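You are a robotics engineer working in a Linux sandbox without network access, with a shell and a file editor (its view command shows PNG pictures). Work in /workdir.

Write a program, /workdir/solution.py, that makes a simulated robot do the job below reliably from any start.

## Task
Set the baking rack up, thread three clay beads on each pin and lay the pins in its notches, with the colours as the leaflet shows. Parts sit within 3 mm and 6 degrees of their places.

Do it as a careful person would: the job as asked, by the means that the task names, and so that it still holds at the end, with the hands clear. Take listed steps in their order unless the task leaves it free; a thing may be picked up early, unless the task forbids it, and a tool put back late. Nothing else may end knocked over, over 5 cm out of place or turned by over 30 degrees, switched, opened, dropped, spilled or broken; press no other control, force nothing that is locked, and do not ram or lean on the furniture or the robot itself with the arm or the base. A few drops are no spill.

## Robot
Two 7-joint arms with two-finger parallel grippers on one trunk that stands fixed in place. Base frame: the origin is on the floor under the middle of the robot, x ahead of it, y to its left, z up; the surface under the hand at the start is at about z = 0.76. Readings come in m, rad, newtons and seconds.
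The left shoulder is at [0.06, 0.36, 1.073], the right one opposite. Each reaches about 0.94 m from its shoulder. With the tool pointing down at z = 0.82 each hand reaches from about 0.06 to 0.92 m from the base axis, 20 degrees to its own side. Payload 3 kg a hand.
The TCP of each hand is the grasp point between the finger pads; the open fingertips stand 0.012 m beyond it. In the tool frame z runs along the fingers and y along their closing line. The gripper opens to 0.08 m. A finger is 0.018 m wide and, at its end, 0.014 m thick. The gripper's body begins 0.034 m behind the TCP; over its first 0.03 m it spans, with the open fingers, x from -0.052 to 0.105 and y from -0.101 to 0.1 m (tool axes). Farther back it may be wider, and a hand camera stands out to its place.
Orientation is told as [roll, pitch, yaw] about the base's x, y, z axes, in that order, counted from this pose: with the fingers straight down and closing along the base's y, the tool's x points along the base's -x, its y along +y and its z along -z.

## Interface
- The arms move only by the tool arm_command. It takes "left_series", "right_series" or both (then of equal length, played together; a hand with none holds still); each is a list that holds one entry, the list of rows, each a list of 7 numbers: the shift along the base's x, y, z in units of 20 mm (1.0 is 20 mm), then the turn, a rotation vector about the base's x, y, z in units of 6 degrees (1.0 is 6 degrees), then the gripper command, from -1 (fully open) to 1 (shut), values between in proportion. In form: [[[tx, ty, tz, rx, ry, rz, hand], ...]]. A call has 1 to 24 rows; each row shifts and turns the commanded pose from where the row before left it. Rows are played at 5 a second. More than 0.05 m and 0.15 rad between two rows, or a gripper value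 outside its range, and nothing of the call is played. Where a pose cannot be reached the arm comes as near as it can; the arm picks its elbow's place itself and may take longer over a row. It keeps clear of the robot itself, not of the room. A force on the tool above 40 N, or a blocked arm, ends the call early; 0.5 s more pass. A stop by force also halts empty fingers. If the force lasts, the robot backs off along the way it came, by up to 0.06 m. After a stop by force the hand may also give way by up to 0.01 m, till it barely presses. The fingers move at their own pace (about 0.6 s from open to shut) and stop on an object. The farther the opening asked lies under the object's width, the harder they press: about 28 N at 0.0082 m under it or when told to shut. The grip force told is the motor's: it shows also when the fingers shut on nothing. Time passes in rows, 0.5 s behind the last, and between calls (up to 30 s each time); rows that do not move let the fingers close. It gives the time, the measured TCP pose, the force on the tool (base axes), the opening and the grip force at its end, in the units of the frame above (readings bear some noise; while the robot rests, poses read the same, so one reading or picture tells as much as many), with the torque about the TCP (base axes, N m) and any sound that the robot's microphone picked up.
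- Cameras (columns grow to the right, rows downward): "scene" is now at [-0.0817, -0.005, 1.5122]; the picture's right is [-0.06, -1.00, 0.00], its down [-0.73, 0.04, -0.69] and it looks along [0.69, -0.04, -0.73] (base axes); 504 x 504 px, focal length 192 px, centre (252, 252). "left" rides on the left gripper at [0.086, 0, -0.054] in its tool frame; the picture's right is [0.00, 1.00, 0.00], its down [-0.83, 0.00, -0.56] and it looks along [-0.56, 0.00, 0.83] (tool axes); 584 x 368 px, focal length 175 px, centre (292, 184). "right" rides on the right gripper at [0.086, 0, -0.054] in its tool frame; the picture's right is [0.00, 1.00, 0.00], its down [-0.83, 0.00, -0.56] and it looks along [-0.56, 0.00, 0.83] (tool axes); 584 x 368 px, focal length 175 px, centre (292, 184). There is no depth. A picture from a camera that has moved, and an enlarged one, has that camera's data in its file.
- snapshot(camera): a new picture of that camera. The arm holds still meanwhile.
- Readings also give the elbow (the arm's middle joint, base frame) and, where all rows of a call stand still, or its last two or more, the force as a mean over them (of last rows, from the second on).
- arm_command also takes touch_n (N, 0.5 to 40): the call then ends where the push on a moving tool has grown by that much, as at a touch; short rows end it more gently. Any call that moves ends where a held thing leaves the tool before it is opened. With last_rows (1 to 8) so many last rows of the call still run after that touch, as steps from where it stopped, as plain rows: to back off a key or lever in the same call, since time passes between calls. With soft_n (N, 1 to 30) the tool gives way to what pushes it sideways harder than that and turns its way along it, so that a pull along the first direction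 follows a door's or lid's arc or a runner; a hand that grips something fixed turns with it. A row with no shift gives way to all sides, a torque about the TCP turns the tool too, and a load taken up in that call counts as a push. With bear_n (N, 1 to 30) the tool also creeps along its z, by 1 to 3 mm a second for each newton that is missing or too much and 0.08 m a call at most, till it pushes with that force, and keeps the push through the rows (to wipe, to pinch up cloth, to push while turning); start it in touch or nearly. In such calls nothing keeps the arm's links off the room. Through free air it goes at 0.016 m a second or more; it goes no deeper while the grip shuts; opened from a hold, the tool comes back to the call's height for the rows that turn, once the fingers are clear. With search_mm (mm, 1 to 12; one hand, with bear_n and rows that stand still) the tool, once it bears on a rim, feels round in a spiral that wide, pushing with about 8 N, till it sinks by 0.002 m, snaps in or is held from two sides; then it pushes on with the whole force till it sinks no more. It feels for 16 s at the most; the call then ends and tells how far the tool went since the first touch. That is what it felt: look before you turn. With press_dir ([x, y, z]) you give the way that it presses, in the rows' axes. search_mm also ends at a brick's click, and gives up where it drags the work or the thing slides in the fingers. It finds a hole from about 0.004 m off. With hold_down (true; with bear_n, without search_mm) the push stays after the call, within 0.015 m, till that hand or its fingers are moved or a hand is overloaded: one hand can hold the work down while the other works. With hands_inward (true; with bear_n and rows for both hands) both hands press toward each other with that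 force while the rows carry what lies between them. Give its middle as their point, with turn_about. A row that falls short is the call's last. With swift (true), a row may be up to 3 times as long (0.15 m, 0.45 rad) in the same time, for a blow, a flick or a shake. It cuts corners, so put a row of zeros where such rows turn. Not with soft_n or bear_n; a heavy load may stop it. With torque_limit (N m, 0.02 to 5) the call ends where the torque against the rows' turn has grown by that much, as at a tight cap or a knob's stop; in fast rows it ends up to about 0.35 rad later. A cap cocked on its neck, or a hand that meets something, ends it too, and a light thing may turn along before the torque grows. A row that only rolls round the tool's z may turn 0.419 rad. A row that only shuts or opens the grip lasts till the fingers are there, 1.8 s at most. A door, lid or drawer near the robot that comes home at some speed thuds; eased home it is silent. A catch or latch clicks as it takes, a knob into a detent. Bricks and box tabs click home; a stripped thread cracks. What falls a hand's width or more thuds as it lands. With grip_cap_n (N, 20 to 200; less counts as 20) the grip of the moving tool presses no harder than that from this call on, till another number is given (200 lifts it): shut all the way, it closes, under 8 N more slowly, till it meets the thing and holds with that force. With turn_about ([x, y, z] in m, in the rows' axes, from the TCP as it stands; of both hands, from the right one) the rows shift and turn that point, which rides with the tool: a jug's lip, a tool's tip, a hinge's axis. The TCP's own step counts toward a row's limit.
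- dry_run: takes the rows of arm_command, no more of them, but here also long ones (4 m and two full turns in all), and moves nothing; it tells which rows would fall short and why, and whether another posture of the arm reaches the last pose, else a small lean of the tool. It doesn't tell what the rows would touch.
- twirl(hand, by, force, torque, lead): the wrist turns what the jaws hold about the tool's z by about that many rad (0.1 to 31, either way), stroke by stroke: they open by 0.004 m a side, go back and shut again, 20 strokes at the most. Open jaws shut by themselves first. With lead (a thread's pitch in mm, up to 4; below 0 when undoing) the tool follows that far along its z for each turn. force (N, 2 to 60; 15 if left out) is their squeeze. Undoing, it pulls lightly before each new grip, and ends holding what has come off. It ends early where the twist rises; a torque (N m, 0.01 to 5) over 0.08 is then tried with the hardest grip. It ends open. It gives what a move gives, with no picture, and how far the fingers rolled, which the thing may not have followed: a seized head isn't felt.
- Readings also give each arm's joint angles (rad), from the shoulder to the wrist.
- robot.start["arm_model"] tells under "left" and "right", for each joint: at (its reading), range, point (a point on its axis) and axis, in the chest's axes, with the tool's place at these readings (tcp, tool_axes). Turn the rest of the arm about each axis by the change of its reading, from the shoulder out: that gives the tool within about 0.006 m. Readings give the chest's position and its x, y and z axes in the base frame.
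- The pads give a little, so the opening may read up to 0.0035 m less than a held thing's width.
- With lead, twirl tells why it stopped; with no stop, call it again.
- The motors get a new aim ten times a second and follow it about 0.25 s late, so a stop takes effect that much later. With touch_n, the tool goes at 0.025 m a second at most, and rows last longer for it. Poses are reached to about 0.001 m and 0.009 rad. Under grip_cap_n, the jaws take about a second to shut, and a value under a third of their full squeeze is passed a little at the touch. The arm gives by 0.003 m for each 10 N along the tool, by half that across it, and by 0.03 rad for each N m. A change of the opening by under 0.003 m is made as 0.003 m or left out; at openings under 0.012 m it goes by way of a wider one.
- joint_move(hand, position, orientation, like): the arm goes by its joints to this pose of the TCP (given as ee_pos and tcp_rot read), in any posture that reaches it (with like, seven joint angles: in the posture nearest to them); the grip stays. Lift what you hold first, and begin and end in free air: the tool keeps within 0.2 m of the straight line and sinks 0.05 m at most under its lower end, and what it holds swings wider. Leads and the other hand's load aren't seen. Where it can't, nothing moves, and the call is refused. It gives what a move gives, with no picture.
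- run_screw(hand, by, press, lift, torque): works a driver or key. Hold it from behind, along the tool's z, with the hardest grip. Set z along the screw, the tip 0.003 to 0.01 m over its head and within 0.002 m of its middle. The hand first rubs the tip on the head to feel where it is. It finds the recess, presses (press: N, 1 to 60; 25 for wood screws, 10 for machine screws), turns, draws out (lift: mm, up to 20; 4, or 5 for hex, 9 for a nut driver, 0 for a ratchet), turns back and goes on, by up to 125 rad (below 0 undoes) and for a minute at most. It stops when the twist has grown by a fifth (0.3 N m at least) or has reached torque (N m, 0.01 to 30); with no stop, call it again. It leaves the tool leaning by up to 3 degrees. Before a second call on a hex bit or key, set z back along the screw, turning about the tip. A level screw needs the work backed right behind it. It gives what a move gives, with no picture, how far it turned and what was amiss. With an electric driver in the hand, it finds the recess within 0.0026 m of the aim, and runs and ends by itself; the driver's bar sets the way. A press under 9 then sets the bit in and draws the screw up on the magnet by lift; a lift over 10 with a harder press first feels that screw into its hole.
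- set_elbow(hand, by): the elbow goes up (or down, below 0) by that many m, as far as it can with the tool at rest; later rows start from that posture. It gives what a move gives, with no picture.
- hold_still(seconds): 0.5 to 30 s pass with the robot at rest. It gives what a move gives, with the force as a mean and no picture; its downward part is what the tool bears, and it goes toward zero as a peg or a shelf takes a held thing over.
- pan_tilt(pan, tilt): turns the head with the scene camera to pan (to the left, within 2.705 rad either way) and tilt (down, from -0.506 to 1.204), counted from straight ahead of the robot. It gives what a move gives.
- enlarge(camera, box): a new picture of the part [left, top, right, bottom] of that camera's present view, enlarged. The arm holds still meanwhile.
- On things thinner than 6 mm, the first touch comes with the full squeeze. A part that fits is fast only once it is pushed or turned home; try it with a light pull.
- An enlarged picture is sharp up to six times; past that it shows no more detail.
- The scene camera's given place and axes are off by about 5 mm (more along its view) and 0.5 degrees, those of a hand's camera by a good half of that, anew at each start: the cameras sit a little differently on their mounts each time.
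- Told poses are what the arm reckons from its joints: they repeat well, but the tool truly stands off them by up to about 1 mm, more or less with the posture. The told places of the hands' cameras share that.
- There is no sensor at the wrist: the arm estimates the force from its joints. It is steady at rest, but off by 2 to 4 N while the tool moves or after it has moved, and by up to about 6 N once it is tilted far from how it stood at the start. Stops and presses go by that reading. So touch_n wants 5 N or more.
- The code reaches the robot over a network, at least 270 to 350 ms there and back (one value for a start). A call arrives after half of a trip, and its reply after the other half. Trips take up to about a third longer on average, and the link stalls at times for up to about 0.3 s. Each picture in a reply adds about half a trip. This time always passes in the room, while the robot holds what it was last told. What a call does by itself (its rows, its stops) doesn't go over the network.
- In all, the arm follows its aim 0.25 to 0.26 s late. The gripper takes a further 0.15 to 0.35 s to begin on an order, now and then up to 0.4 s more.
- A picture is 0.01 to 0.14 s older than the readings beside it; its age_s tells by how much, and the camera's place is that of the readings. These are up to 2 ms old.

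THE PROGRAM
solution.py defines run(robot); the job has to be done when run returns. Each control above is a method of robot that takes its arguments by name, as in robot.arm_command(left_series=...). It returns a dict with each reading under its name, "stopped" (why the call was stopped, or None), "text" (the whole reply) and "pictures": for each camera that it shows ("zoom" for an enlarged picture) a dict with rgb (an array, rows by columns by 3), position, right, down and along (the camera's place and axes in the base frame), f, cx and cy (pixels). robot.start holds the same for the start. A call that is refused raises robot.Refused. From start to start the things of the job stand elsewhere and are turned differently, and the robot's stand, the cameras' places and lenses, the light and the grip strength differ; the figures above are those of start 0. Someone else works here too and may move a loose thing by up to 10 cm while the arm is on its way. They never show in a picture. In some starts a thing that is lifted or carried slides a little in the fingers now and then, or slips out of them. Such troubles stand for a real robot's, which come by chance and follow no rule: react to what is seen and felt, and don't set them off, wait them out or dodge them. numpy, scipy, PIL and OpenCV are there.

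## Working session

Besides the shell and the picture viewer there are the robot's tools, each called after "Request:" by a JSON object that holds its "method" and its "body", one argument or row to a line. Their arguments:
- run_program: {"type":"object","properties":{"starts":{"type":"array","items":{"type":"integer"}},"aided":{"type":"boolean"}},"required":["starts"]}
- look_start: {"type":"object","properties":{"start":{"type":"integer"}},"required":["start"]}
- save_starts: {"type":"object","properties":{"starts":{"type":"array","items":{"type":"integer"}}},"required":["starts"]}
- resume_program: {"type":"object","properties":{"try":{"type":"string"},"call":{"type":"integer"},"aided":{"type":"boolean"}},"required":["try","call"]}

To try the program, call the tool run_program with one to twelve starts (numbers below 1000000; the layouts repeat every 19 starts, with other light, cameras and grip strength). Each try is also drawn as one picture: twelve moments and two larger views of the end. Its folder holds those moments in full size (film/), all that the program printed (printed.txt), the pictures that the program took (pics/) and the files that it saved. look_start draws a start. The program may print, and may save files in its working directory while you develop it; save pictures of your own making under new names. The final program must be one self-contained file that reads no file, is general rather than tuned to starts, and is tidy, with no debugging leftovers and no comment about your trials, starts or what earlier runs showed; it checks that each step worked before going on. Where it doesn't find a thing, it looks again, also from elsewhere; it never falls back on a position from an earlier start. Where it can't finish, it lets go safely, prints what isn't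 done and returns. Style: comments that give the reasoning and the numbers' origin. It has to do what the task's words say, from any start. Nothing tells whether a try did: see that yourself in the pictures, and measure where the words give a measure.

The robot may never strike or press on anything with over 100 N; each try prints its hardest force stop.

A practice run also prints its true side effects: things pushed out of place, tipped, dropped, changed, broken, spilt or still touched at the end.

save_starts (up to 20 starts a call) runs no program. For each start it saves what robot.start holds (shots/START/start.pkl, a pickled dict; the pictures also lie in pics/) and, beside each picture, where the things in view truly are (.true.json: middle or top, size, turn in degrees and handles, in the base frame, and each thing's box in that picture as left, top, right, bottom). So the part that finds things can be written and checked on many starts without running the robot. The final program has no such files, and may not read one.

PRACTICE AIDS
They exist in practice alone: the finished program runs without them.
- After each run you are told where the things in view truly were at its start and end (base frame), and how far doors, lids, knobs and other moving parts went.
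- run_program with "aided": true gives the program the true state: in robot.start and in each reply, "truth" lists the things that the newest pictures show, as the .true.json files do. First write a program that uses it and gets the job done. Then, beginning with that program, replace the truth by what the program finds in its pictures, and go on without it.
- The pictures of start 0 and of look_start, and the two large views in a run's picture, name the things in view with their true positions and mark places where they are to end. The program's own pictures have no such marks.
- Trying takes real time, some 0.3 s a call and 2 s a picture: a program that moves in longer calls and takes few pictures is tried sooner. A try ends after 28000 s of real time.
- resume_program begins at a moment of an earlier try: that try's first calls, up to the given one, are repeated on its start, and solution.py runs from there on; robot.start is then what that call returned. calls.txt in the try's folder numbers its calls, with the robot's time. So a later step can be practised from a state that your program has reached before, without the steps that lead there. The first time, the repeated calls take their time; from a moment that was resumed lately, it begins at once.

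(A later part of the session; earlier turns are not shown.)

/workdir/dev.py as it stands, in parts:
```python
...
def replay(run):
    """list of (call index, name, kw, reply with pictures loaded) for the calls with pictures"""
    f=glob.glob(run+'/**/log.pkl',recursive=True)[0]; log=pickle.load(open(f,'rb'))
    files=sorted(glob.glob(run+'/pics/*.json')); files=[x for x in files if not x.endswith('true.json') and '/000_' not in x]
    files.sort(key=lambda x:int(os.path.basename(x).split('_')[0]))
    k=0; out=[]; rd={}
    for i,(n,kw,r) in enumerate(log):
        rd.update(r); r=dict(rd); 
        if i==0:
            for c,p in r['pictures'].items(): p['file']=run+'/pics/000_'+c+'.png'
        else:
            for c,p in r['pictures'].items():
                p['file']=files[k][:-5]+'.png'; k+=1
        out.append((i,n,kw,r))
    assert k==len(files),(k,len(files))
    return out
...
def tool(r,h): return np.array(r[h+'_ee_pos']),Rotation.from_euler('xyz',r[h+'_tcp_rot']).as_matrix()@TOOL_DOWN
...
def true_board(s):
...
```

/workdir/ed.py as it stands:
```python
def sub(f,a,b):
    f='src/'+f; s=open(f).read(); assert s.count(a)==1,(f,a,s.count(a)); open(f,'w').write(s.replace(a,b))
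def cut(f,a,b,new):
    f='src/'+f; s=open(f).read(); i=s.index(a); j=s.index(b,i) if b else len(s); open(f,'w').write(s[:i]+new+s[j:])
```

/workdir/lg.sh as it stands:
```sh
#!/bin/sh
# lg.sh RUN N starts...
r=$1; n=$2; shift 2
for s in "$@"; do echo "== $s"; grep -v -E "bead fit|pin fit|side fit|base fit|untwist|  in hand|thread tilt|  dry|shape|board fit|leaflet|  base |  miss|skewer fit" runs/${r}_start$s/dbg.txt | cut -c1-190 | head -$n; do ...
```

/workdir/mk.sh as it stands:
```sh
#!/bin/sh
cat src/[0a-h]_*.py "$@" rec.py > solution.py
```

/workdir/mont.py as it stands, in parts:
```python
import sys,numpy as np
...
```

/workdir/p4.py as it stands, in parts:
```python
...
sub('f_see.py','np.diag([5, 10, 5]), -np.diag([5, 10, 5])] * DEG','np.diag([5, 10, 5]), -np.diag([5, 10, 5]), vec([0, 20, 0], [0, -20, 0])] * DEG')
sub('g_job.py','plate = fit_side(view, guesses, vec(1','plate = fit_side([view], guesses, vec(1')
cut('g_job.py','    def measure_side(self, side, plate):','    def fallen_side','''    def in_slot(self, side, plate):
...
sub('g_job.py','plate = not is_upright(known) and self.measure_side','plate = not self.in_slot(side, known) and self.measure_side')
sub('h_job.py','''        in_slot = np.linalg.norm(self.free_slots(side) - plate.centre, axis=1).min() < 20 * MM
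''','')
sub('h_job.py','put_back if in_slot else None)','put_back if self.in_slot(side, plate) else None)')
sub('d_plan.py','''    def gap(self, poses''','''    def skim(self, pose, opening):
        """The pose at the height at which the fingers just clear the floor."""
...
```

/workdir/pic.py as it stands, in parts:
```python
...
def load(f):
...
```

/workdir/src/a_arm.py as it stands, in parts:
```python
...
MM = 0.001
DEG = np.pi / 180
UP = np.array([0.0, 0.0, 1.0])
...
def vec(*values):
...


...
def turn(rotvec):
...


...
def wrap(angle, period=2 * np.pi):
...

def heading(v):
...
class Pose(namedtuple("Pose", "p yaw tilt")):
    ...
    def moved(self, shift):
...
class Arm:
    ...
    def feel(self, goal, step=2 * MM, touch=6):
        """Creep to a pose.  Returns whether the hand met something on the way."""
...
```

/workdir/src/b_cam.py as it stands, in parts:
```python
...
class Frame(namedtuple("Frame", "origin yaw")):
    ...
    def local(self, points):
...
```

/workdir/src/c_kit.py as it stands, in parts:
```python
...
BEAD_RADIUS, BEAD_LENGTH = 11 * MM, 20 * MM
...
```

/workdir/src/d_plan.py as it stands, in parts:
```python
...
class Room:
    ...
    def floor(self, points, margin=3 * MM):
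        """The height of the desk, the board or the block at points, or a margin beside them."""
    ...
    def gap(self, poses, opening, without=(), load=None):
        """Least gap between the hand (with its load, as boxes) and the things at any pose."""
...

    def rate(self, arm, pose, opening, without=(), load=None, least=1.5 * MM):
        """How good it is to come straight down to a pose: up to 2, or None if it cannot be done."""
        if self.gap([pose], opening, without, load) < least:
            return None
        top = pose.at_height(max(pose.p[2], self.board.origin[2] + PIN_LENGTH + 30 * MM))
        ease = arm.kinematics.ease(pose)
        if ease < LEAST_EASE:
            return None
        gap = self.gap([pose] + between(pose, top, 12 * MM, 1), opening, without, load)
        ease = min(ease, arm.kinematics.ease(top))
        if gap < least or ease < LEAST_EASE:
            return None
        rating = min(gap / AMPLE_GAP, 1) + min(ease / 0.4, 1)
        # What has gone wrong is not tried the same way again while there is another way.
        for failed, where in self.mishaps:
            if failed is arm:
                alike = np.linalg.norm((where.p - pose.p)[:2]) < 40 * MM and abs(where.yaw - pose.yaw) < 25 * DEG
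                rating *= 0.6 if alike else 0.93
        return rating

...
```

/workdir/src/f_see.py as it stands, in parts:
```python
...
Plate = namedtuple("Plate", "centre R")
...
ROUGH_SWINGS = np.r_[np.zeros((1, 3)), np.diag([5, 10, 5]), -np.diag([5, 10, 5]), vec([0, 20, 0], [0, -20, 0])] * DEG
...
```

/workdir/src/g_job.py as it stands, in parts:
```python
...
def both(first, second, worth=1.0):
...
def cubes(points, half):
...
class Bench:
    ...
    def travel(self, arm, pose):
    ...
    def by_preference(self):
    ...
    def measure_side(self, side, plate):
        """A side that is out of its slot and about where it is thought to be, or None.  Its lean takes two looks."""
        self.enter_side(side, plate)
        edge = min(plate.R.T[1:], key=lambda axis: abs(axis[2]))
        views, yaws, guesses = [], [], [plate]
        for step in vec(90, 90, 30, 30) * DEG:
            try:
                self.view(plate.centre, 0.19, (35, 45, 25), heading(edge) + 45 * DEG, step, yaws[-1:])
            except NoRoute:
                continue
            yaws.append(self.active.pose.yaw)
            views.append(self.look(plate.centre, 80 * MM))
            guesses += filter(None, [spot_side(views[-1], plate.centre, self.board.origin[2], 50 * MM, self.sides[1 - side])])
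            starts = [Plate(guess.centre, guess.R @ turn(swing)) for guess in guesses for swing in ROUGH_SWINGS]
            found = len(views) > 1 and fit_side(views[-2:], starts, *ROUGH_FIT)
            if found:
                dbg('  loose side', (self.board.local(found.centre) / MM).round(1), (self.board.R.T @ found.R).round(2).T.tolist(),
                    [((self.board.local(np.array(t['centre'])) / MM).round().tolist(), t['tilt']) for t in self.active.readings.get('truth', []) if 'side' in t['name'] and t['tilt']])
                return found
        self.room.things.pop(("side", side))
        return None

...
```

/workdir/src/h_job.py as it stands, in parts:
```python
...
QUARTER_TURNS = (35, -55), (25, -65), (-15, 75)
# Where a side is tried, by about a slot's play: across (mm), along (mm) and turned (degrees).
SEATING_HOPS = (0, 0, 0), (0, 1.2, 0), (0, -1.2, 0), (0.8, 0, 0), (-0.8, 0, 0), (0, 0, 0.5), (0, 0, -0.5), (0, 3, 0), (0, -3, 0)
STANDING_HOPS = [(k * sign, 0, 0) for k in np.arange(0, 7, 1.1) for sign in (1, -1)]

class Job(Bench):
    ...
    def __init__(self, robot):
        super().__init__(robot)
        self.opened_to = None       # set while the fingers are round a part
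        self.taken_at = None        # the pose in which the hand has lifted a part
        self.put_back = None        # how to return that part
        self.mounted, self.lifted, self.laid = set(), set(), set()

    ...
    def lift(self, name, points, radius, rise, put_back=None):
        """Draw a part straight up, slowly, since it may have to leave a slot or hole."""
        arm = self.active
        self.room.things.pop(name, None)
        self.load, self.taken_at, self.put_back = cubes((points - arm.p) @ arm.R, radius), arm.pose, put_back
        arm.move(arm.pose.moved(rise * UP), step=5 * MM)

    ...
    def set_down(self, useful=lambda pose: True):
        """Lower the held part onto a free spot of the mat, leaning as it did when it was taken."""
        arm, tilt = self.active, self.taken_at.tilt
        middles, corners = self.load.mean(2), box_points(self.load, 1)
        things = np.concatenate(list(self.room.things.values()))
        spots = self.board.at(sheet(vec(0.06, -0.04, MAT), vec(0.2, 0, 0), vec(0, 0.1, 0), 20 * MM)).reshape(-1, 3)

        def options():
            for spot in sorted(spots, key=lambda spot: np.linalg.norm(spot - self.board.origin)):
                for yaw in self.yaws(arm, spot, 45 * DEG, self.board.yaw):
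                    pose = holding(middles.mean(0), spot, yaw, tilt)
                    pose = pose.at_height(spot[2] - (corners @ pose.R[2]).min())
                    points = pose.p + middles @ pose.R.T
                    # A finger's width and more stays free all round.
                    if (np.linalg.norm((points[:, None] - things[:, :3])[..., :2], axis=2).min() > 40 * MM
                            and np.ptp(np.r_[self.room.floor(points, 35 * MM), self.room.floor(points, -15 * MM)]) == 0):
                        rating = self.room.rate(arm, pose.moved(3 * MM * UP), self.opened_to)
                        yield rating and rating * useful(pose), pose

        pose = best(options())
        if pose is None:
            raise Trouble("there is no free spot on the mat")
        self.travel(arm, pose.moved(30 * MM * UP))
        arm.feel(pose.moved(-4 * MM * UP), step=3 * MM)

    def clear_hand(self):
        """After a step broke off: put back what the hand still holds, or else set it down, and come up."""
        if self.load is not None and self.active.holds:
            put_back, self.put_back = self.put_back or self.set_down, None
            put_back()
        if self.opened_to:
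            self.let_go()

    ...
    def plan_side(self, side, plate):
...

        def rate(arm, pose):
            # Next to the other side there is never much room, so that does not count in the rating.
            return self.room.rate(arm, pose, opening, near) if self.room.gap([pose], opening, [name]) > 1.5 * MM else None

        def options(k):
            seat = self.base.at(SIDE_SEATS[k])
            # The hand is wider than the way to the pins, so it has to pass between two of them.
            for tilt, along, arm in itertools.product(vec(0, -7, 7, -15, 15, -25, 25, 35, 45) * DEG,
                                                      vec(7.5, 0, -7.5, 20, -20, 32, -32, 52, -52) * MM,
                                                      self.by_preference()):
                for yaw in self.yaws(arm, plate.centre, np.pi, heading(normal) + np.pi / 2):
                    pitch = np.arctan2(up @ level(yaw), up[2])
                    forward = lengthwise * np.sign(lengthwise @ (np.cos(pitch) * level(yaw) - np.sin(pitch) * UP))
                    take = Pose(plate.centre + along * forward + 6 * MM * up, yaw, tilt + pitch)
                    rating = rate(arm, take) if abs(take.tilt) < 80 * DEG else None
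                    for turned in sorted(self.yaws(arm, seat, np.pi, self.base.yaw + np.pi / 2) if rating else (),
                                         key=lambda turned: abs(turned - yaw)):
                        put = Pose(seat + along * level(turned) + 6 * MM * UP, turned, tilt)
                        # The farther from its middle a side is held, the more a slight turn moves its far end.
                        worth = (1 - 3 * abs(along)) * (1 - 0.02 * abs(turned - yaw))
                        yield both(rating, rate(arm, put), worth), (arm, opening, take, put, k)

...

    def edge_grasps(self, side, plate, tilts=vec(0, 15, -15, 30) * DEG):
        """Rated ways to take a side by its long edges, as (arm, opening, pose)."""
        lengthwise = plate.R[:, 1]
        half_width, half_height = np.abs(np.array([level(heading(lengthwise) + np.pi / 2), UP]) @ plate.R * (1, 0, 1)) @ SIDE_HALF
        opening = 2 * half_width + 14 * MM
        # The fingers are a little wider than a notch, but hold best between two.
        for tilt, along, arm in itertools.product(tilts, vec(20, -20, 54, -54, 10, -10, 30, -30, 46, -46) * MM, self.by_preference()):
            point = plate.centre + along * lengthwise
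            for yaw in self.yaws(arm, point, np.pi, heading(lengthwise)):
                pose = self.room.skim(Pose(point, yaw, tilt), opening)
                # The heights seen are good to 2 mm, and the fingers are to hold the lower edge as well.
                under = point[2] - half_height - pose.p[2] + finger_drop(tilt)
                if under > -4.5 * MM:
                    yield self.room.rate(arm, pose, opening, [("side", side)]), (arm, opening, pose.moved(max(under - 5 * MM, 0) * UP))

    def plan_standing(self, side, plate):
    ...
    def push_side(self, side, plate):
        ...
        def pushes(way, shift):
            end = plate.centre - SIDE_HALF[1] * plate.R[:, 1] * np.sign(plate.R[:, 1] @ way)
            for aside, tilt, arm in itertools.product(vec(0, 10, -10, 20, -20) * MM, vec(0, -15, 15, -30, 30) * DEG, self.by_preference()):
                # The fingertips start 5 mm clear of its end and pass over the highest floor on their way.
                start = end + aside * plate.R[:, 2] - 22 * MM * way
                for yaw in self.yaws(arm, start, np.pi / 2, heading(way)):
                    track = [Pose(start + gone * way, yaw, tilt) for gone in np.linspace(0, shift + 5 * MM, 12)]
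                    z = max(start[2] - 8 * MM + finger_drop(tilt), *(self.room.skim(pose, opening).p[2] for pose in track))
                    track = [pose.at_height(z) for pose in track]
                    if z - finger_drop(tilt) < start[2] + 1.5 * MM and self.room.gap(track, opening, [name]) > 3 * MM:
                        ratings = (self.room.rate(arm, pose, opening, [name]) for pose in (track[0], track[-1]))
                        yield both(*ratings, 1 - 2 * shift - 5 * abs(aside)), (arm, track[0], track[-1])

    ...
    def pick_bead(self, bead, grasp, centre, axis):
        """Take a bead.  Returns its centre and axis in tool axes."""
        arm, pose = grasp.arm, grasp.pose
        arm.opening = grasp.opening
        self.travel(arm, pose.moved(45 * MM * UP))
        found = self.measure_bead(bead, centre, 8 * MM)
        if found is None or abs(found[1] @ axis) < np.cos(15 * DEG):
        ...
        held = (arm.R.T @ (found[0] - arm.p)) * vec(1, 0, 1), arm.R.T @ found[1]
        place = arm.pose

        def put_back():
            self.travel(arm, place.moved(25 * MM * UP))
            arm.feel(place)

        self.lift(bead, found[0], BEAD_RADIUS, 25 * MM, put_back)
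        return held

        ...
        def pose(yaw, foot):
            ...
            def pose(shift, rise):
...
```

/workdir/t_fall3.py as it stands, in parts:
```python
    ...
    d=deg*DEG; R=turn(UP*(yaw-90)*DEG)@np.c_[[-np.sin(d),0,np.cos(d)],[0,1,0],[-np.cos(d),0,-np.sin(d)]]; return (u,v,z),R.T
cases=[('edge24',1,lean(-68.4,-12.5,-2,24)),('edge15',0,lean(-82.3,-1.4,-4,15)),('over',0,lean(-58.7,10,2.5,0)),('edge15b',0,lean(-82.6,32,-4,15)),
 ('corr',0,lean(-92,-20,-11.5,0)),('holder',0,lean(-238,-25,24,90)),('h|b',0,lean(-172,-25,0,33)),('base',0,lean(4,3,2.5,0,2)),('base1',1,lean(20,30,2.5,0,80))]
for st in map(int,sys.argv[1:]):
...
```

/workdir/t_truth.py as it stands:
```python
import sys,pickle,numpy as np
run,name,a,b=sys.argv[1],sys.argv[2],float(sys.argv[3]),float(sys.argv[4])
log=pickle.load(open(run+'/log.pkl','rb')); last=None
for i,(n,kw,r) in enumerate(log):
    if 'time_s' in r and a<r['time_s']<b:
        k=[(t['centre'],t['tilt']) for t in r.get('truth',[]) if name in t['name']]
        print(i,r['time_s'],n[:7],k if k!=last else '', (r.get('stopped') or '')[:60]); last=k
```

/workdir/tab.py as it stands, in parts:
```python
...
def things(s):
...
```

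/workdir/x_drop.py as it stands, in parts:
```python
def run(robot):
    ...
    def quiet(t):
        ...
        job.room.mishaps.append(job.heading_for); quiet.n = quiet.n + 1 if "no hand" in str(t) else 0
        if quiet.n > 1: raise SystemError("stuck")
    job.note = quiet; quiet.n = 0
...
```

```bash
cd /workdir; ./lg.sh 029 30 0; ./lg.sh 029 50 7; ./lg.sh 029 30 10;  ./lg.sh 029 26 1
```

```text
== 0
  side 0 at [-1.1 -0.7 -0.3] [ 0.2  1.1 -0.4]
side 0 0 left 0 0 [-39.   8.  20.]
DROP 13 16 call 52
TROUBLE the left hand's fingers are empty 88.2
  side 0 at [ 0.4  0.1 -0.7] [-0.1 -0.1 -0.1]
TRUTH [([-39.0, -1.0, 14.0], 0), ([-216.0, -26.0, 14.0], 0)]
  side 1 at [-1.  -0.2 -1.2] [-0.1  0.   0. ]
side 1 1 left 0 0 [38. 32. 20.]
DROP 6 17 call 88
TROUBLE the left hand's fingers are empty 151.8
  loose side [-66.  -10.6  -2.1] [[-0.54, 0.0, 0.84], [-0.0, -1.0, 0.0], [0.84, -0.0, 0.54]] [([-67.0, -10.0, -1.0], 61)]
push right -15 [ 0. 95.  0.]
  loose side [-76.5  79.4  -4.2] [[-0.36, -0.0, 0.93], [0.01, -1.0, 0.0], [0.93, 0.01, 0.36]] [([-76.0, 81.0, -3.0], 69)]
edge grasp right 0 None
  loose side [  31.6 -139.8  -12.6] [[-0.0, -0.01, 1.0], [1.0, 0.0, 0.0], [-0.0, 1.0, 0.01]] [([32.0, -139.0, -12.0], 90)]
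edge grasp left 35 (-55, array([38., -1., 50.]))
  insert rim 9.4 [-0.2  0.4  9.4] [ 0.9 -1.7 -0.5]
  insert rim 9.4 [-0.3  0.8  9.3] [-0.8 -1.3 -0.9]
  insert rim 9.4 [ 1.5  0.1 -0.9] [-1.6 -0.5  2.4]
  loose side [38.3 -1.3 48.9] [[-1.0, 0.01, -0.0], [-0.0, 0.0, 1.0], [0.01, 1.0, -0.0]] [([37.0, -2.0, 50.0], 90)]
side 1 1 right -45 45 [ 38. -32.  20.]
  insert rim 12.0 [-0.3  0.4  1.8] [-1.9  0.6  2.5]
  side 1 at [-0.6 -0.2 -0.1] [ 0.2  0.2 -0.2]
TRUTH [([-39.0, -1.0, 14.0], 0), ([38.0, -1.0, 14.0], 0)]
== 7
  side 0 at [ 1.2  0.1 -0.7] [ 0.3 -0.  -0.2]
side 0 0 left -7 -7 [-38. -52.  20.]
DROP 12 16 call 53
TROUBLE the left hand's fingers are empty 92.0
  loose side [-88.1  20.9 -12.7] [[-0.01, 0.0, 1.0], [-0.03, 1.0, -0.0], [-1.0, -0.03, -0.01]] [([-88.0, 21.0, -12.0], 90)]
push right -15 [-1. 35.  0.]
  loose side [-88.4  51.7 -12.3] [[0.01, 0.01, 1.0], [-0.03, 1.0, -0.01], [-1.0, -0.03, 0.01]] [([-89.0, 53.0, -12.0], 90)]
edge grasp right 0 None
STOP call 151 stopped in row 4 (right hand): the held thing left the tool; the commanded pose is now the
TROUBLE the right hand's fingers are empty 293.9
  loose side [-82.7  75.1 -12.6] [[-0.01, 0.0, 1.0], [0.08, 1.0, -0.0], [-1.0, 0.08, -0.01]] [([-83.0, 76.0, -12.0], 90)]
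edge grasp right 0 None
  loose side [ 183.5 -103.7  -12.6] [[-0.0, 0.01, 1.0], [-1.0, 0.01, -0.0], [-0.01, -1.0, 0.01]] [([183.0, -103.0, -12.0], 90)]
edge grasp right 35 (-55, array([-36.,  -0.,  49.]))
  insert rim 9.8 [-0.2 -0.5  9.9] [-0.4 -3.3  1.8]
  insert rim 9.8 [ 0.1 -0.2 10. ] [-0.2 -2.1  1. ]
  insert rim 9.8 [-1.7  0.3  9.7] [ 0.  -2.1  0.4]
  insert rim 9.8 [0.2 0.1 9.7] [ 0.5 -2.2  1.8]
  insert rim 9.8 [-3.4 -0.4  9.6] [ 0.  -3.9  1.3]
  insert rim 9.8 [ 2.3 -0.3  9.5] [-0.9 -1.5  1.6]
  insert rim 9.8 [-3.3 -0.2  9.2] [-0.2 -1.2  1. ]
  insert rim 9.8 [ 3.6 -1.   9.1] [-0.1 -3.2  1.9]
  insert rim 9.8 [-5.2  0.2  9.1] [-0.6 -3.4  1.7]
  insert rim 9.8 [4.7 0.  9. ] [-0.5 -2.4  1.2]
  insert rim 9.8 [-5.6 -0.3  8.8] [-0.5 -3.   1.2]
  insert rim 9.8 [5.  0.  8.6] [-0.2 -2.3  0.9]
  insert rim 9.8 [-6.5 -0.4  8.1] [ 0.9 -3.5  1.2]
  insert rim 9.8 [ 6.3 -0.   8.4] [-0.2 -0.8  1. ]
TROUBLE the side does not go into its slot 485.3
  loose side [ 166.7 -104.8  -13.3] [[0.0, -0.0, 1.0], [1.0, 0.0, -0.0], [-0.0, 1.0, 0.0]] [([167.0, -104.0, -12.0], 90)]
edge grasp right 35 (-55, array([40.,  1., 50.]))
  insert rim 8.8 [-0.2  0.1  8.5] [ 1.2 -3.8  0. ]
  insert rim 8.8 [-0.5  0.6  8.5] [ 0.2 -2.6  1.7]
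  insert rim 8.8 [-1.5  0.5  8.2] [ 0.9 -2.9  1.4]
  insert rim 8.8 [1.2 0.2 8.3] [ 1.3 -2.5  2.5]
  insert rim 8.8 [-2.   0.7  8.2] [-0.5 -3.3  0.6]
  insert rim 8.8 [ 2.1 -0.3  8. ] [-0.2 -1.8  0.9]
  insert rim 8.8 [-3.6 -0.4  8. ] [-1.5 -3.4  1.5]
  insert rim 8.8 [3.2 0.5 7.9] [ 0.3 -3.5  2. ]
  insert rim 8.8 [-4.6  0.6  7.8] [ 0.6 -3.6  2.8]
  insert rim 8.8 [ 4.1 -0.6  7.8] [ 0.8 -2.9  1.1]
  insert rim 8.8 [-6.  -0.   7.4] [ 0.3 -3.2  1.7]
  insert rim 8.8 [ 5.6 -0.   7.5] [ 1.5 -2.8  2.3]
  insert rim 8.8 [-7.1 -0.3  7.2] [ 0.3 -3.5  0.6]
  insert rim 8.8 [ 6.  -0.1  7. ] [ 0.3 -3.1  1.5]
TROUBLE the side does not go into its slot 687.5
  loose side [ 166.9 -102.9  -13.6] [[0.01, -0.01, 1.0], [1.0, 0.0, -0.01], [0.0, 1.0, 0.01]] [([167.0, -102.0, -12.0], 90)]
edge grasp left -15 (75, array([40.,  1., 50.]))
  insert rim 9.6 [ 0.5 -0.3  9.4] [-1.4  0.4 -1.6]
  insert rim 9.6 [-0.1 -0.6  9.4] [-1.3 -0.1 -2.1]
== 10
  side 0 at [-0.4  0.2 -0.8] [-0.1 -0.4 -0.2]
side 0 0 left 0 0 [-38.   7.  20.]
DROP 9 16 call 54
TROUBLE the left hand's fingers are empty 90.4
  loose side [24.4  2.9  3.8] [[0.14, 0.01, 0.99], [0.1, -0.99, -0.01], [0.99, 0.1, -0.14]] [([26.0, 4.0, 2.0], 90)]
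edge grasp left 35 (-55, array([-255.,  -25.,   50.]))
  insert rim 10.7 [ 0.2  0.8 10.8] [3.2 0.5 0.1]
  insert rim 10.7 [-0.7  0.1 10.6] [ 0.8 -1.8  0.3]
  insert rim 10.7 [ 0.7 -0.2 10.8] [ 1.7 -0.8  1.7]
  insert rim 10.7 [-1.5  0.  10.7] [ 1.  -0.7 -0.1]
  insert rim 10.7 [ 2.2  0.8 10.8] [1.6 0.2 0.3]
  insert rim 10.7 [-1.5 -0.4  0.7] [ 1.5 -1.9  3.6]
  loose side [-255.4  -25.3   48.3] [[-1.0, -0.0, 0.01], [0.01, -0.0, 1.0], [-0.0, 1.0, 0.0]] [([-257.0, -25.0, 50.0], 90)]
side 0 1 left -45 45 [38. -8. 20.]
TROUBLE the fingers met something on their way down 359.5
  loose side [-256.7  -27.    50.3] [[-1.0, 0.02, -0.0], [-0.0, 0.0, 1.0], [0.02, 1.0, -0.0]] [([-257.0, -25.0, 50.0], 90)]
side 0 1 left -45 45 [39. -8. 20.]
TROUBLE the fingers met something on their way down 434.3
  loose side [-256.8  -27.1   50.5] [[-1.0, 0.04, 0.0], [0.0, -0.0, 1.0], [0.04, 1.0, 0.0]] [([-257.0, -25.0, 50.0], 90)]
side 0 1 left -55 35 [ 39. -52.  20.]
  insert rim 7.1 [ 0.6  0.3 -1.7] [-0.6  0.1  4.2]
  side 0 at [0.8 1.9 4.7] [ 5.2  0.3 -0.2]
side 0 0 right -5 0 [-38.   8.  20.]
  insert rim 10.0 [ 0.1  0.  -0.3] [-1.7  1.   1.1]
  side 0 at [ 0.4  0.6 -1.4] [ 0.3  0.  -0.1]
TRUTH [([-39.0, 2.0, 14.0], 0), ([-217.0, -24.0, 14.0], 0)]
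  side 1 at [-1.5  1.8  0.2] [ 0.8 -1.6 -0.4]
side 1 1 left -1 0 [38. 32. 20.]
DROP 12 17 call 343
TROUBLE the left hand's fingers are empty 661.3
== 1
  side 0 at [-1.4  2.1 -0.5] [ 0.2 -1.9 -0.3]
side 0 0 left 0 0 [-38.   7.  20.]
DROP 3 16 call 71
TROUBLE the left hand's fingers are empty 154.8
  loose side [-291.2  -34.9   22.2] [[0.35, 0.02, 0.94], [-0.01, -1.0, 0.03], [0.94, -0.02, -0.35]] [([-238.0, -23.0, 11.0], 62), ([-214.0, -23.0, 14.0], 7)]
edge grasp left 15 None
TROUBLE the left hand's fingers are empty 326.0
TROUBLE a side of the rack is not to be found 1339.5
TROUBLE a side of the rack is not to be found 2423.6
  loose side [-237.5  -63.9   10.5] [[-0.48, 0.0, 0.88], [-0.0, -1.0, 0.0], [0.88, 0.0, 0.48]] [([-238.0, -23.0, 11.0], 61), ([-214.0, -23.0, 14.0], 7)]
edge grasp right 15 None
TROUBLE the right hand's fingers are empty 2503.6
  loose side [-237.5  -63.2    9.9] [[-0.48, 0.0, 0.88], [-0.0, -1.0, 0.0], [0.88, 0.0, 0.48]] [([-238.0, -23.0, 11.0], 61), ([-214.0, -23.0, 14.0], 7)]
edge grasp right -15 None
TROUBLE the right hand's fingers are empty 2591.3
  loose side [-237.3  -63.     9.6] [[-0.47, 0.0, 0.88], [-0.0, -1.0, 0.0], [0.88, -0.0, 0.47]] [([-238.0, -23.0, 11.0], 61), ([-214.0, -23.0, 14.0], 7)]
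edge grasp left 15 None
TROUBLE the left hand's fingers are empty 2674.5
  loose side [-237.7  -63.4   10.3] [[-0.48, 0.0, 0.88], [-0.0, -1.0, 0.0], [0.88, 0.0, 0.48]] [([-238.0, -23.0, 11.0], 61), ([-214.0, -23.0, 14.0], 7)]
edge grasp left -15 None
TROUBLE the left hand's fingers are empty 2721.4
  loose side [-236.9   16.5    9. ] [[-0.48, -0.01, 0.88], [0.0, -1.0, -0.01], [0.88, -0.0, 0.48]] [([-238.0, -23.0, 11.0], 61), ([-214.0, -23.0, 14.0], 7)]
edge grasp left 15 None
TROUBLE the left hand's fingers are empty 3202.8
  loose side [-238.   -24.7   12.1] [[-0.48, 0.02, 0.88], [0.0, -1.0, 0.02], [0.88, 0.01, 0.48]] [([-238.0, -23.0, 11.0], 61), ([-214.0, -23.0, 14.0], 7)]
edge grasp left 0 None
```

```bash
cd /workdir && ./lg.sh 029 70 1 | tail -n +27 | cut -c1-170 | head -30; ./lg.sh 029 100 7 | tail -n +52 | cut -c1-150; python t_truth.py runs/029_start7 side 395 450 | cut -c1-150
```

```text
edge grasp left 0 None
TROUBLE the fingers met something on their way down 4033.3
  loose side [-238.1  -23.7   10.8] [[-0.47, 0.0, 0.88], [-0.0, -1.0, 0.0], [0.88, 0.0, 0.47]] [([-238.0, -23.0, 11.0], 61), ([-214.0, -23.0, 14.0], 7)]
edge grasp left 0 None
TROUBLE the fingers met something on their way down 4094.9
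  loose side [-237.9  -23.5   11.7] [[-0.48, -0.01, 0.88], [-0.0, -1.0, -0.01], [0.88, -0.01, 0.48]] [([-238.0, -23.0, 11.0], 61), ([-214.0, -23.0, 14.0], 7)]
edge grasp left 0 None
TROUBLE the fingers met something on their way down 4162.0
  loose side [-237.9  -21.7   11.1] [[-0.48, -0.01, 0.87], [-0.0, -1.0, -0.01], [0.87, -0.01, 0.48]] [([-238.0, -23.0, 11.0], 61), ([-214.0, -23.0, 14.0], 7)]
edge grasp left 0 None
TROUBLE the fingers met something on their way down 4258.1
  loose side [-237.9  -23.8   11.4] [[-0.49, 0.0, 0.87], [-0.0, -1.0, 0.0], [0.87, -0.0, 0.49]] [([-238.0, -23.0, 11.0], 61), ([-214.0, -23.0, 14.0], 7)]
edge grasp left 0 None
TROUBLE there is no free spot on the mat 4370.3
TRUTH [([-240.0, -23.0, 44.0], 0), ([-235.0, -23.0, 36.0], 1)]
TROUBLE there is no free spot on the mat 4370.3
TROUBLE there is no free spot on the mat 4370.3
TROUBLE there is no free spot on the mat 4370.3
TROUBLE there is no free spot on the mat 4370.3
TROUBLE there is no free spot on the mat 4370.3
TROUBLE there is no free spot on the mat 4370.3
TROUBLE there is no free spot on the mat 4370.3
TROUBLE there is no free spot on the mat 4370.3
TROUBLE there is no free spot on the mat 4370.3
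TROUBLE there is no free spot on the mat 4370.3
TROUBLE there is no free spot on the mat 4370.3
TROUBLE there is no free spot on the mat 4370.3
TROUBLE there is no free spot on the mat 4370.3
TROUBLE there is no free spot on the mat 4370.3
Traceback (most recent call last):
TROUBLE the side does not go into its slot 885.7
  loose side [ 162.8 -104.4  -13.5] [[-0.0, -0.0, 1.0], [1.0, -0.01, 0.0], [0.01, 1.0, 0.0]] [([164.0, -104.0, -12.0], 90)]
edge grasp right -15 (75, array([39.,  1., 50.]))
  insert rim 9.4 [-0.  -0.3  8.9] [ 1.2 -3.4 -1.1]
  insert rim 9.4 [-0.4  0.2  8.9] [ 1.  -3.6  0.1]
  insert rim 9.4 [ 0.6 -0.1  9.1] [ 0.5 -2.7  1.2]
  insert rim 9.4 [-1.2 -0.2 -0.9] [-0.6 -2.3  2.8]
  loose side [40.   0.4 48.9] [[1.0, 0.0, 0.01], [-0.01, 0.0, 1.0], [0.0, -1.0, 0.0]] [([41.0, 2.0, 50.0], 90)]
side 0 1 right 75 -15 [38.  8. 20.]
  insert rim 10.7 [ 0.2 -0.5  1.1] [-0.7 -1.5  4.2]
  side 0 at [-0.4  0.1  0.1] [-0.   0.7 -0. ]
side 0 0 right 0 0 [-38.   7.  20.]
  insert rim 10.3 [-0.1  0.1  0.3] [ 0.  -3.   1.7]
  side 0 at [-0.1 -1.1 -1.4] [ 0.  -0.5 -0. ]
TRUTH [([-38.0, 1.0, 14.0], 0), ([-213.0, -25.0, 14.0], 0)]
  side 1 at [ 1.1  0.3 -1.2] [ 0.4 -0.7 -0.4]
side 1 1 left 0 0 [ 39. -32.  20.]
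DROP 13 17 call 637
TROUBLE the left hand's fingers are empty 1295.1
  side 1 at [ 1.1 -0.4 -0.4] [ 0.1  0.8 -0.3]
TRUTH [([-38.0, 1.0, 14.0], 0), ([38.0, 1.0, 14.0], 0)]
202 398.2 arm_com [([0.719, -0.075, 0.843], 90), ([0.82, 0.064, 0.797], 0)] stopped in row 15 (right hand): the force on the tool change
203 399.4 arm_com [([0.719, -0.075, 0.847], 90), ([0.82, 0.064, 0.797], 0)] 
204 400.7 arm_com [([0.711, -0.08, 0.848], 90), ([0.82, 0.064, 0.797], 0)] 
205 401.9 arm_com [([0.713, -0.081, 0.847], 90), ([0.82, 0.064, 0.797], 0)] 
206 403.2 arm_com [([0.712, -0.079, 0.847], 90), ([0.82, 0.064, 0.797], 0)] 
207 405.2 arm_com [([0.712, -0.08, 0.843], 90), ([0.82, 0.064, 0.797], 0)] stopped in row 6 (right hand): the force on the tool changed
208 406.4 arm_com [([0.711, -0.08, 0.846], 90), ([0.82, 0.064, 0.797], 0)] 
209 407.6 arm_com [([0.712, -0.08, 0.847], 90), ([0.82, 0.064, 0.797], 0)] 
210 408.9 arm_com [([0.711, -0.08, 0.847], 90), ([0.82, 0.064, 0.797], 0)] 
211 410.2 arm_com  
212 412.1 arm_com [([0.712, -0.08, 0.843], 90), ([0.82, 0.064, 0.797], 0)] stopped in row 5 (right hand): the force on the tool changed
213 413.3 arm_com [([0.711, -0.08, 0.847], 90), ([0.82, 0.064, 0.797], 0)] 
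214 414.6 arm_com [([0.713, -0.079, 0.847], 90), ([0.82, 0.064, 0.797], 0)] 
215 416.5 arm_com [([0.713, -0.08, 0.843], 90), ([0.82, 0.064, 0.797], 0)] stopped in row 5 (right hand): the force on the tool changed
216 417.7 arm_com [([0.713, -0.08, 0.847], 90), ([0.82, 0.064, 0.797], 0)] 
217 419.0 arm_com [([0.71, -0.081, 0.846], 90), ([0.82, 0.064, 0.797], 0)] 
218 420.2 arm_com [([0.711, -0.082, 0.847], 90), ([0.82, 0.064, 0.797], 0)] 
219 421.5 arm_com [([0.711, -0.081, 0.847], 90), ([0.82, 0.064, 0.797], 0)] 
220 423.4 arm_com [([0.711, -0.081, 0.843], 90), ([0.82, 0.064, 0.797], 0)] stopped in row 6 (right hand): the force on the tool changed
221 424.7 arm_com [([0.71, -0.081, 0.847], 90), ([0.82, 0.064, 0.797], 0)] 
222 425.9 arm_com [([0.714, -0.079, 0.847], 90), ([0.82, 0.064, 0.797], 0)] 
223 427.9 arm_com [([0.714, -0.078, 0.843], 90), ([0.82, 0.064, 0.797], 0)] stopped in row 6 (right hand): the force on the tool changed
224 429.2 arm_com [([0.714, -0.079, 0.847], 90), ([0.82, 0.064, 0.797], 0)] 
225 430.4 arm_com [([0.71, -0.081, 0.847], 90), ([0.82, 0.064, 0.797], 0)] 
226 431.7 arm_com [([0.71, -0.082, 0.847], 90), ([0.82, 0.064, 0.797], 0)] 
227 433.6 arm_com [([0.71, -0.082, 0.843], 90), ([0.82, 0.064, 0.797], 0)] stopped in row 5 (right hand): the force on the tool changed
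228 434.8 arm_com [([0.71, -0.082, 0.847], 90), ([0.82, 0.064, 0.797], 0)] 
229 436.1 arm_com [([0.714, -0.079, 0.848], 90), ([0.82, 0.064, 0.797], 0)] 
230 437.4 arm_com [([0.714, -0.079, 0.847], 90), ([0.82, 0.064, 0.797], 0)] 
231 438.6 arm_com [([0.713, -0.078, 0.847], 90), ([0.82, 0.064, 0.797], 0)] 
232 440.6 arm_com [([0.714, -0.078, 0.843], 90), ([0.82, 0.064, 0.797], 0)] stopped in row 6 (right hand): the force on the tool changed
233 441.9 arm_com [([0.713, -0.078, 0.848], 90), ([0.82, 0.064, 0.797], 0)] 
234 443.1 arm_com [([0.709, -0.082, 0.848], 89), ([0.82, 0.064, 0.797], 0)] 
235 444.4 arm_com [([0.709, -0.083, 0.847], 90), ([0.82, 0.064, 0.797], 0)] 
236 445.6 arm_com [([0.708, -0.083, 0.848], 90), ([0.82, 0.064, 0.797], 0)] 
237 447.7 arm_com [([0.708, -0.083, 0.843], 90), ([0.82, 0.064, 0.797], 0)] stopped in row 6 (right hand): the force on the tool changed
238 449.0 arm_com [([0.709, -0.083, 0.848], 90), ([0.82, 0.064, 0.797], 0)] 
```

View /workdir/runs/029_start1/film.png

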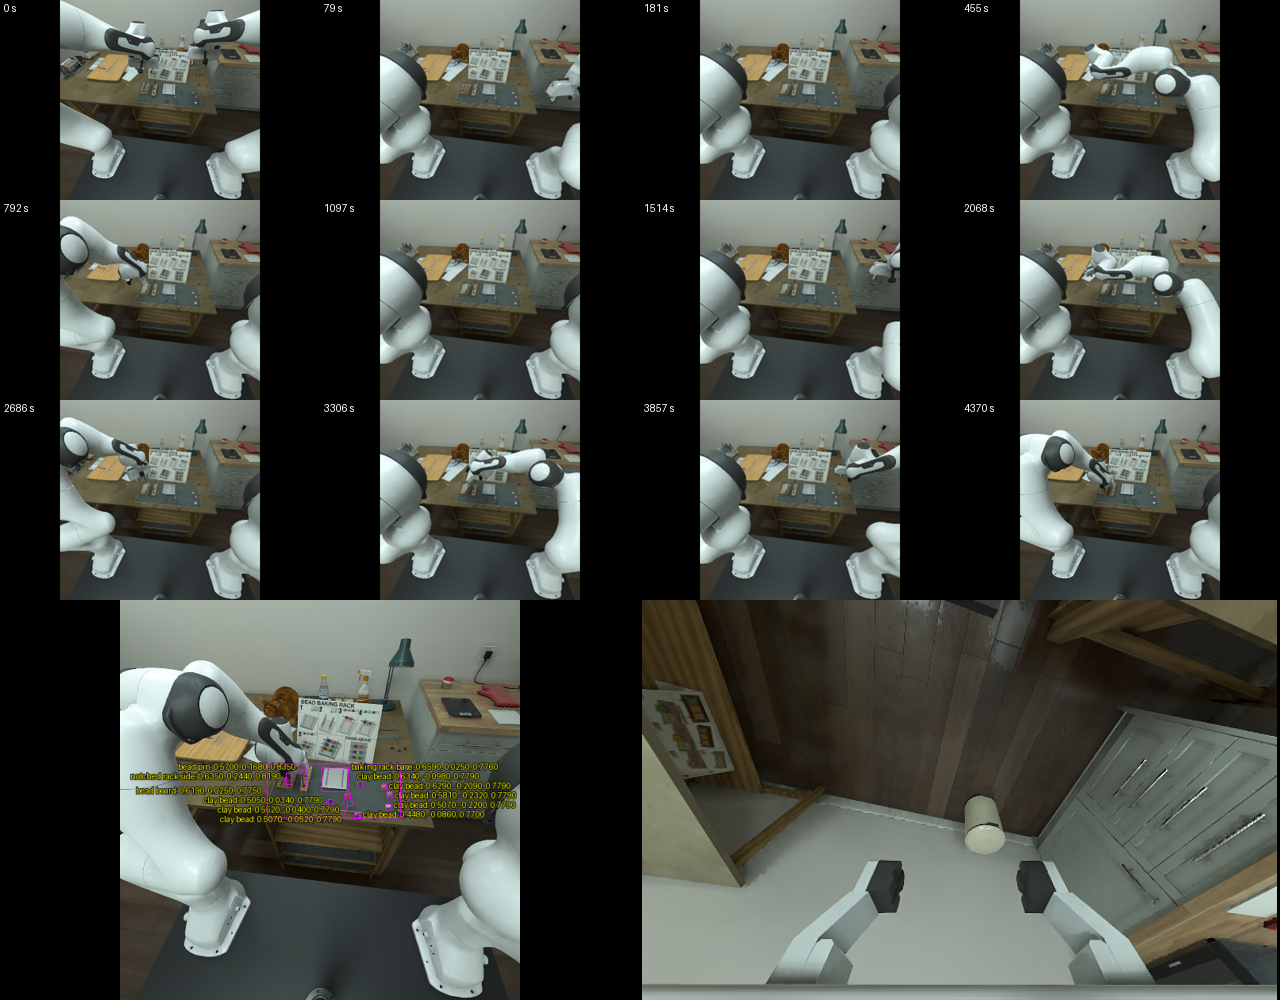

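```bash
cd /workdir && cat > t_end.py <<'EOF'
from dev import *
import dev; dev._quiet=True
for run in sys.argv[1:]:
    st=int(run.split('start')[1]); B=true_board(st)
    log=pickle.load(open(run+'/log.pkl','rb')); last=None; prev=-99
    for i,(n,kw,r) in enumerate(log):
        T=[t for t in r.get('truth',[]) if 'side' in t['name'] and t['centre'][2]>0.83 and t['tilt']>80]
        if T and n=='arm_command' and r.get('stopped'):
            h='left' if 'left_series' in kw else 'right'
            p,R=tool(r,h); t=T[0]
            if i-prev>8: print(run[-8:],i,h,'centre',(B.local(np.array(t['centre']))/MM).round(),'tilt',t['tilt'],'yaw',round(wrap(t['yaw']*DEG-B.yaw,np.pi/2)/DEG,1),'hand',(B.local(p)/MM).round(),round(wrap(heading(R[:,1])-B.yaw,np.pi/2)/DEG,1),'w',r[h+'_gripper_width'],t['size'], [ (B.local(np.array(b['centre']))/MM).round().tolist()+[b['yaw']] for b in r['truth'] if 'base' in b['name']])
            prev=i
EOF
python t_end.py runs/029_start7 runs/029_start0 runs/029_start10; python - <<'EOF'
from dev import *
L=replay('/workdir/runs/029_start7')
print([ (i,n,list(r['pictures'])) for i,n,kw,r in L[195:210]])
EOF
```

```text
9_start7 202 right centre [-45.   2.  60.] tilt 90 yaw 0.0 hand [-31.   0.  79.] -0.1 w 0.0471 [0.005, 0.12, 0.048] [[0.0, 0.0, -7.0, -135.0]]
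9_start7 304 right centre [32. -1. 60.] tilt 90 yaw 0.0 hand [45. -1. 89.] -0.0 w 0.0471 [0.005, 0.12, 0.048] [[0.0, 0.0, -7.0, -135.0]]
9_start7 399 left centre [50.  2. 60.] tilt 90 yaw 0.0 hand [ 62.   2. 113.] 0.2 w 0.0473 [0.005, 0.12, 0.048] [[0.0, 0.0, -7.0, -135.0]]
9_start7 486 right centre [45.  1. 60.] tilt 90 yaw 0.0 hand [59. -0. 69.] 0.1 w 0.0471 [0.005, 0.12, 0.048] [[0.0, 0.0, -7.0, -135.0]]
9_start0 234 left centre [44. -0. 60.] tilt 90 yaw 0.0 hand [ 32.  -0. 113.] 0.0 w 0.0473 [0.005, 0.12, 0.048] [[-0.0, 0.0, -7.0, -135.0]]
_start10 158 left centre [-245.  -25.   60.] tilt 90 yaw 0.0 hand [-258.  -25.   81.] -0.4 w 0.047 [0.005, 0.12, 0.048] [[0.0, -0.0, -7.0, -90.0]]
_start10 202 left centre [-254.  -26.   50.] tilt 90 yaw 0.0 hand [-253.  -18.   78.] -0.2 w 0.016 [0.005, 0.12, 0.048] [[0.0, -0.0, -7.0, -90.0]]
_start10 233 left centre [-255.  -26.   50.] tilt 90 yaw 0.0 hand [-254.  -21.   81.] -1.5 w 0.016 [0.005, 0.12, 0.048] [[0.0, -0.0, -7.0, -90.0]]
[(195, 'arm_command', []), (196, 'arm_command', []), (197, 'arm_command', []), (198, 'arm_command', []), (199, 'dry_run', []), (200, 'arm_command', []), (201, 'arm_command', []), (202, 'arm_command', []), (203, 'arm_command', []), (204, 'arm_command', []), (205, 'arm_command', []), (206, 'arm_command', []), (207, 'arm_command', []), (208, 'arm_command', []), (209, 'arm_command', [])]
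```

```bash
cd /workdir && cat > p5.py <<'EOF'
from ed import *
sub('h_job.py','STANDING_HOPS = [(k * sign, 0, 0) for k in np.arange(0, 7, 1.1) for sign in (1, -1)]','STANDING_HOPS = [(0.3 * k * (-1) ** k, 0, 0) for k in range(18)]')
sub('h_job.py','''        def rate(arm, pose):
            # Next to the other side there is never much room, so that does not count in the rating.
            return self.room.rate(arm, pose, opening, near) if self.room.gap([pose], opening, [name]) > 1.5 * MM else None
''','''        def rate(arm, pose, without=()):
            # Next to the sides there is never much room, so they do not count in the rating.
            return self.room.rate(arm, pose, opening, near) if self.room.gap([pose], opening, without) > 1.5 * MM else None
''')
sub('h_job.py','yield both(rating, rate(arm, put), worth)','yield both(rating, rate(arm, put, [name]), worth)')
sub('h_job.py','tilts=vec(0, 15, -15, 30) * DEG):','tilts=REACHING_TILTS):')
sub('h_job.py','vec(0, -15, 15, -30, 30) * DEG, self.by_preference()):','REACHING_TILTS, self.by_preference()):')
sub('h_job.py','# Where a side is tried','REACHING_TILTS = vec(0, -15, 15, -30, 30, -45, 45) * DEG\n# Where a side is tried')
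sub('h_job.py','''                if under > -4.5 * MM:
                    yield self.room.rate(arm, pose, opening, [("side", side)]), (arm, opening, pose.moved(max(under - 5 * MM, 0) * UP))
''','''                pose = pose.moved(max(under - 5 * MM, 0) * UP)
                if under > -4.5 * MM and self.room.is_alone(pose, opening, name):
                    yield self.room.rate(arm, pose, opening, [name]), (arm, opening, pose)
''')
sub('h_job.py','''        lengthwise = plate.R[:, 1]
        half_width''','''        name, lengthwise = ("side", side), plate.R[:, 1]
        half_width''')
sub('d_plan.py','''    def rate(self, arm''','''    def is_alone(self, pose, opening, name):
        """Whether the closing fingers would catch nothing but the named thing."""
        local = (np.concatenate([b[:, :3] for other, b in self.things.items() if other != name]) - pose.p) @ pose.R
        return not (np.abs(local + 10 * MM * UP) < vec(14 * MM, opening / 2, 27 * MM)).all(1).any()

    def rate(self, arm''')
sub('g_job.py','''            starts = [Plate(guess.centre, guess.R @ turn(swing)) for guess in guesses for swing in ROUGH_SWINGS]
''','''            # Where an end is hidden, a guess may be one notch off.
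            starts = [Plate(guess.centre + v * guess.R[:, 1], guess.R @ turn(swing))
                      for guess in guesses for v in NOTCHES for swing in ROUGH_SWINGS]
''')
# what is held can always be put down somewhere
sub('h_job.py','self.put_back = None        # how to return that part','self.ways_out = []          # ways to get rid of that part, the best first')
sub('h_job.py','''        self.load, self.taken_at, self.put_back = cubes((points - arm.p) @ arm.R, radius), arm.pose, put_back
''','''        self.load, self.taken_at = cubes((points - arm.p) @ arm.R, radius), arm.pose
        self.ways_out = [put_back] * bool(put_back) + [self.set_down, self.take_back]
''')
sub('h_job.py','''    def clear_hand(self):
        """After a step broke off: put back what the hand still holds, or else set it down, and come up."""
        if self.load is not None and self.active.holds:
            put_back, self.put_back = self.put_back or self.set_down, None
            put_back()
''','''    def take_back(self):
        """Lower the held part onto the place from which it was taken."""
        self.travel(self.active, self.taken_at.moved(30 * MM * UP))
        self.active.feel(self.taken_at)

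    def clear_hand(self):
        """After a step broke off: put down what the hand still holds, and come up."""
        if self.load is not None and self.active.holds and self.ways_out:
            self.ways_out.pop(0)()
''')
sub('h_job.py','''        place = arm.pose

        def put_back():
            self.travel(arm, place.moved(25 * MM * UP))
            arm.feel(place)

        self.lift(bead, found[0], BEAD_RADIUS, 25 * MM, put_back)
''','''        self.lift(bead, found[0], BEAD_RADIUS, 25 * MM, self.take_back)
''')
sub('h_job.py','vec(0.2, 0, 0), vec(0, 0.1, 0), 20 * MM)).reshape','vec(0.2, 0, 0), vec(0, 0.12, 0), 20 * MM)).reshape')
sub('h_job.py','''                    if (np.linalg.norm((points[:, None] - things[:, :3])[..., :2], axis=2).min() > 40 * MM
                            and np.ptp(np.r_[self.room.floor(points, 35 * MM), self.room.floor(points, -15 * MM)]) == 0):
                        rating = self.room.rate(arm, pose.moved(3 * MM * UP), self.opened_to)
                        yield rating and rating * useful(pose), pose
''','''                    free = np.linalg.norm((points[:, None] - things[:, :3])[..., :2], axis=2).min()
                    if free > 25 * MM and np.ptp(np.r_[self.room.floor(points, 25 * MM), self.room.floor(points, -15 * MM)]) == 0:
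                        rating = self.room.rate(arm, pose.moved(3 * MM * UP), self.opened_to)
                        yield rating and rating * min(free / (45 * MM), 1) * useful(pose), pose
''')
sub('h_job.py',"# A finger's width and more stays free all round.","# At least a finger's thickness stays free all round.")
EOF
python p5.py && sed -i "s/('base1',1,lean(20,30,2.5,0,80))/('onother',0,lean(-238,-25,11,29))/; s/('over',0,lean(-58.7,10,2.5,0)),//; s/('base',0,lean(4,3,2.5,0,2)),//" t_fall3.py && (timeout 560 python t_fall3.py 0 3 7 8 > /tmp/a.txt 2>&1 &); timeout 560 python t_fall3.py 1 2 9;  python sim.py 0 3 7 1 2; sleep 25; cat /tmp/a.txt
```

```text
1 edge24: push right -15 [ 0. 65. 0.] (5s); edge15: push right -15 [ 0. 55. 0.] (5s); edge15b: edge grasp left 0 None (0s); corr: push right -15 [ 0. 65. 0.] (4s); holder: push left 0 [ 0. 45. 0.] (8s); h|b: push left -30 [ 0. 65. 0.] (4s); onother: push left 0 [ 0. 45. 0.] (7s)
2 edge24: push left 0 [ -0. -65.  0.] (5s); edge15: push left 0 [ 0. 55. 0.] (5s); edge15b: edge grasp left 0 None (0s); corr: NONE (4s); holder: push left 0 [ -0. -45.  0.] (8s); h|b: push left -30 [ 0. 65. 0.] (4s); onother: push left 0 [ 0. 45. 0.] (7s)
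9 edge24: push left 0 [ 0. 65. 0.] (5s); edge15: push left 0 [ 0. 55. 0.] (5s); edge15b: edge grasp left 0 None (0s); corr: push left -15 [ -0. -105.  0.] (5s); holder: push left 0 [ 0. 45. 0.] (8s); h|b: push left -30 [ 0. 65. 0.] (4s); onother: push left 0 [ 0. 45. 0.] (7s)
0 9 1.5 ['l t0 v7', 'l t0 v32']
3 9 3.3 ['l t0 v-52', 'l t0 v-32', '[-174.  -67.   -4.] 1.68']
7 8 1.4 ['l t0 v-52', 'l t0 v-32']
1 9 3.6 ['l t0 v7', 'l t0 v32']
2 9 7.8 ['l t0 v7', 'l t0 v32', '[  88. -204.  -13.] 1.60', '[-101.   34.   -4.] 0.00']
0 edge24: push left -15 [ 0. 65. 0.] (5s); edge15: push left -15 [-0. 55. 0.] (5s); edge15b: edge grasp right 0 None (0s); corr: push left -15 [ 0. 65. 0.] (4s); holder: push left 30 [ 0. -45.  0.] (8s); h|b: NONE (4s); onother: push left -15 [ 0. -45.  0.] (5s)
3 edge24: NONE (4s); edge15: NONE (4s); edge15b: NONE (4s); corr: push right -15 [ -0. -65.  0.] (4s); holder: NONE (8s); h|b: NONE (4s); onother: NONE (5s)
7 edge24: push left -15 [ 0. 65. 0.] (5s); edge15: push left -15 [-0. 55. 0.] (6s); edge15b: edge grasp right 0 None (0s); corr: push left -15 [ 0. 65. 0.] (5s); holder: NONE (8s); h|b: NONE (4s); onother: NONE (5s)
8 edge24: push left -15 [ 0. 65. 0.] (5s); edge15: push left -15 [ 0. 65. 0.] (5s); edge15b: push left -15 [ 0. 35. 0.] (0s); corr: push right -15 [ -0. -65.  0.] (4s); holder: NONE (7s); h|b: NONE (4s); onother: NONE (5s)
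```

```bash
cd /workdir && sed -i 's/if quiet.n > 1: raise/if quiet.n > 1 or job.active.readings["time_s"] > 1500: raise/' x_drop.py && ./mk.sh x_drop.py
```

```text
(no output)
```

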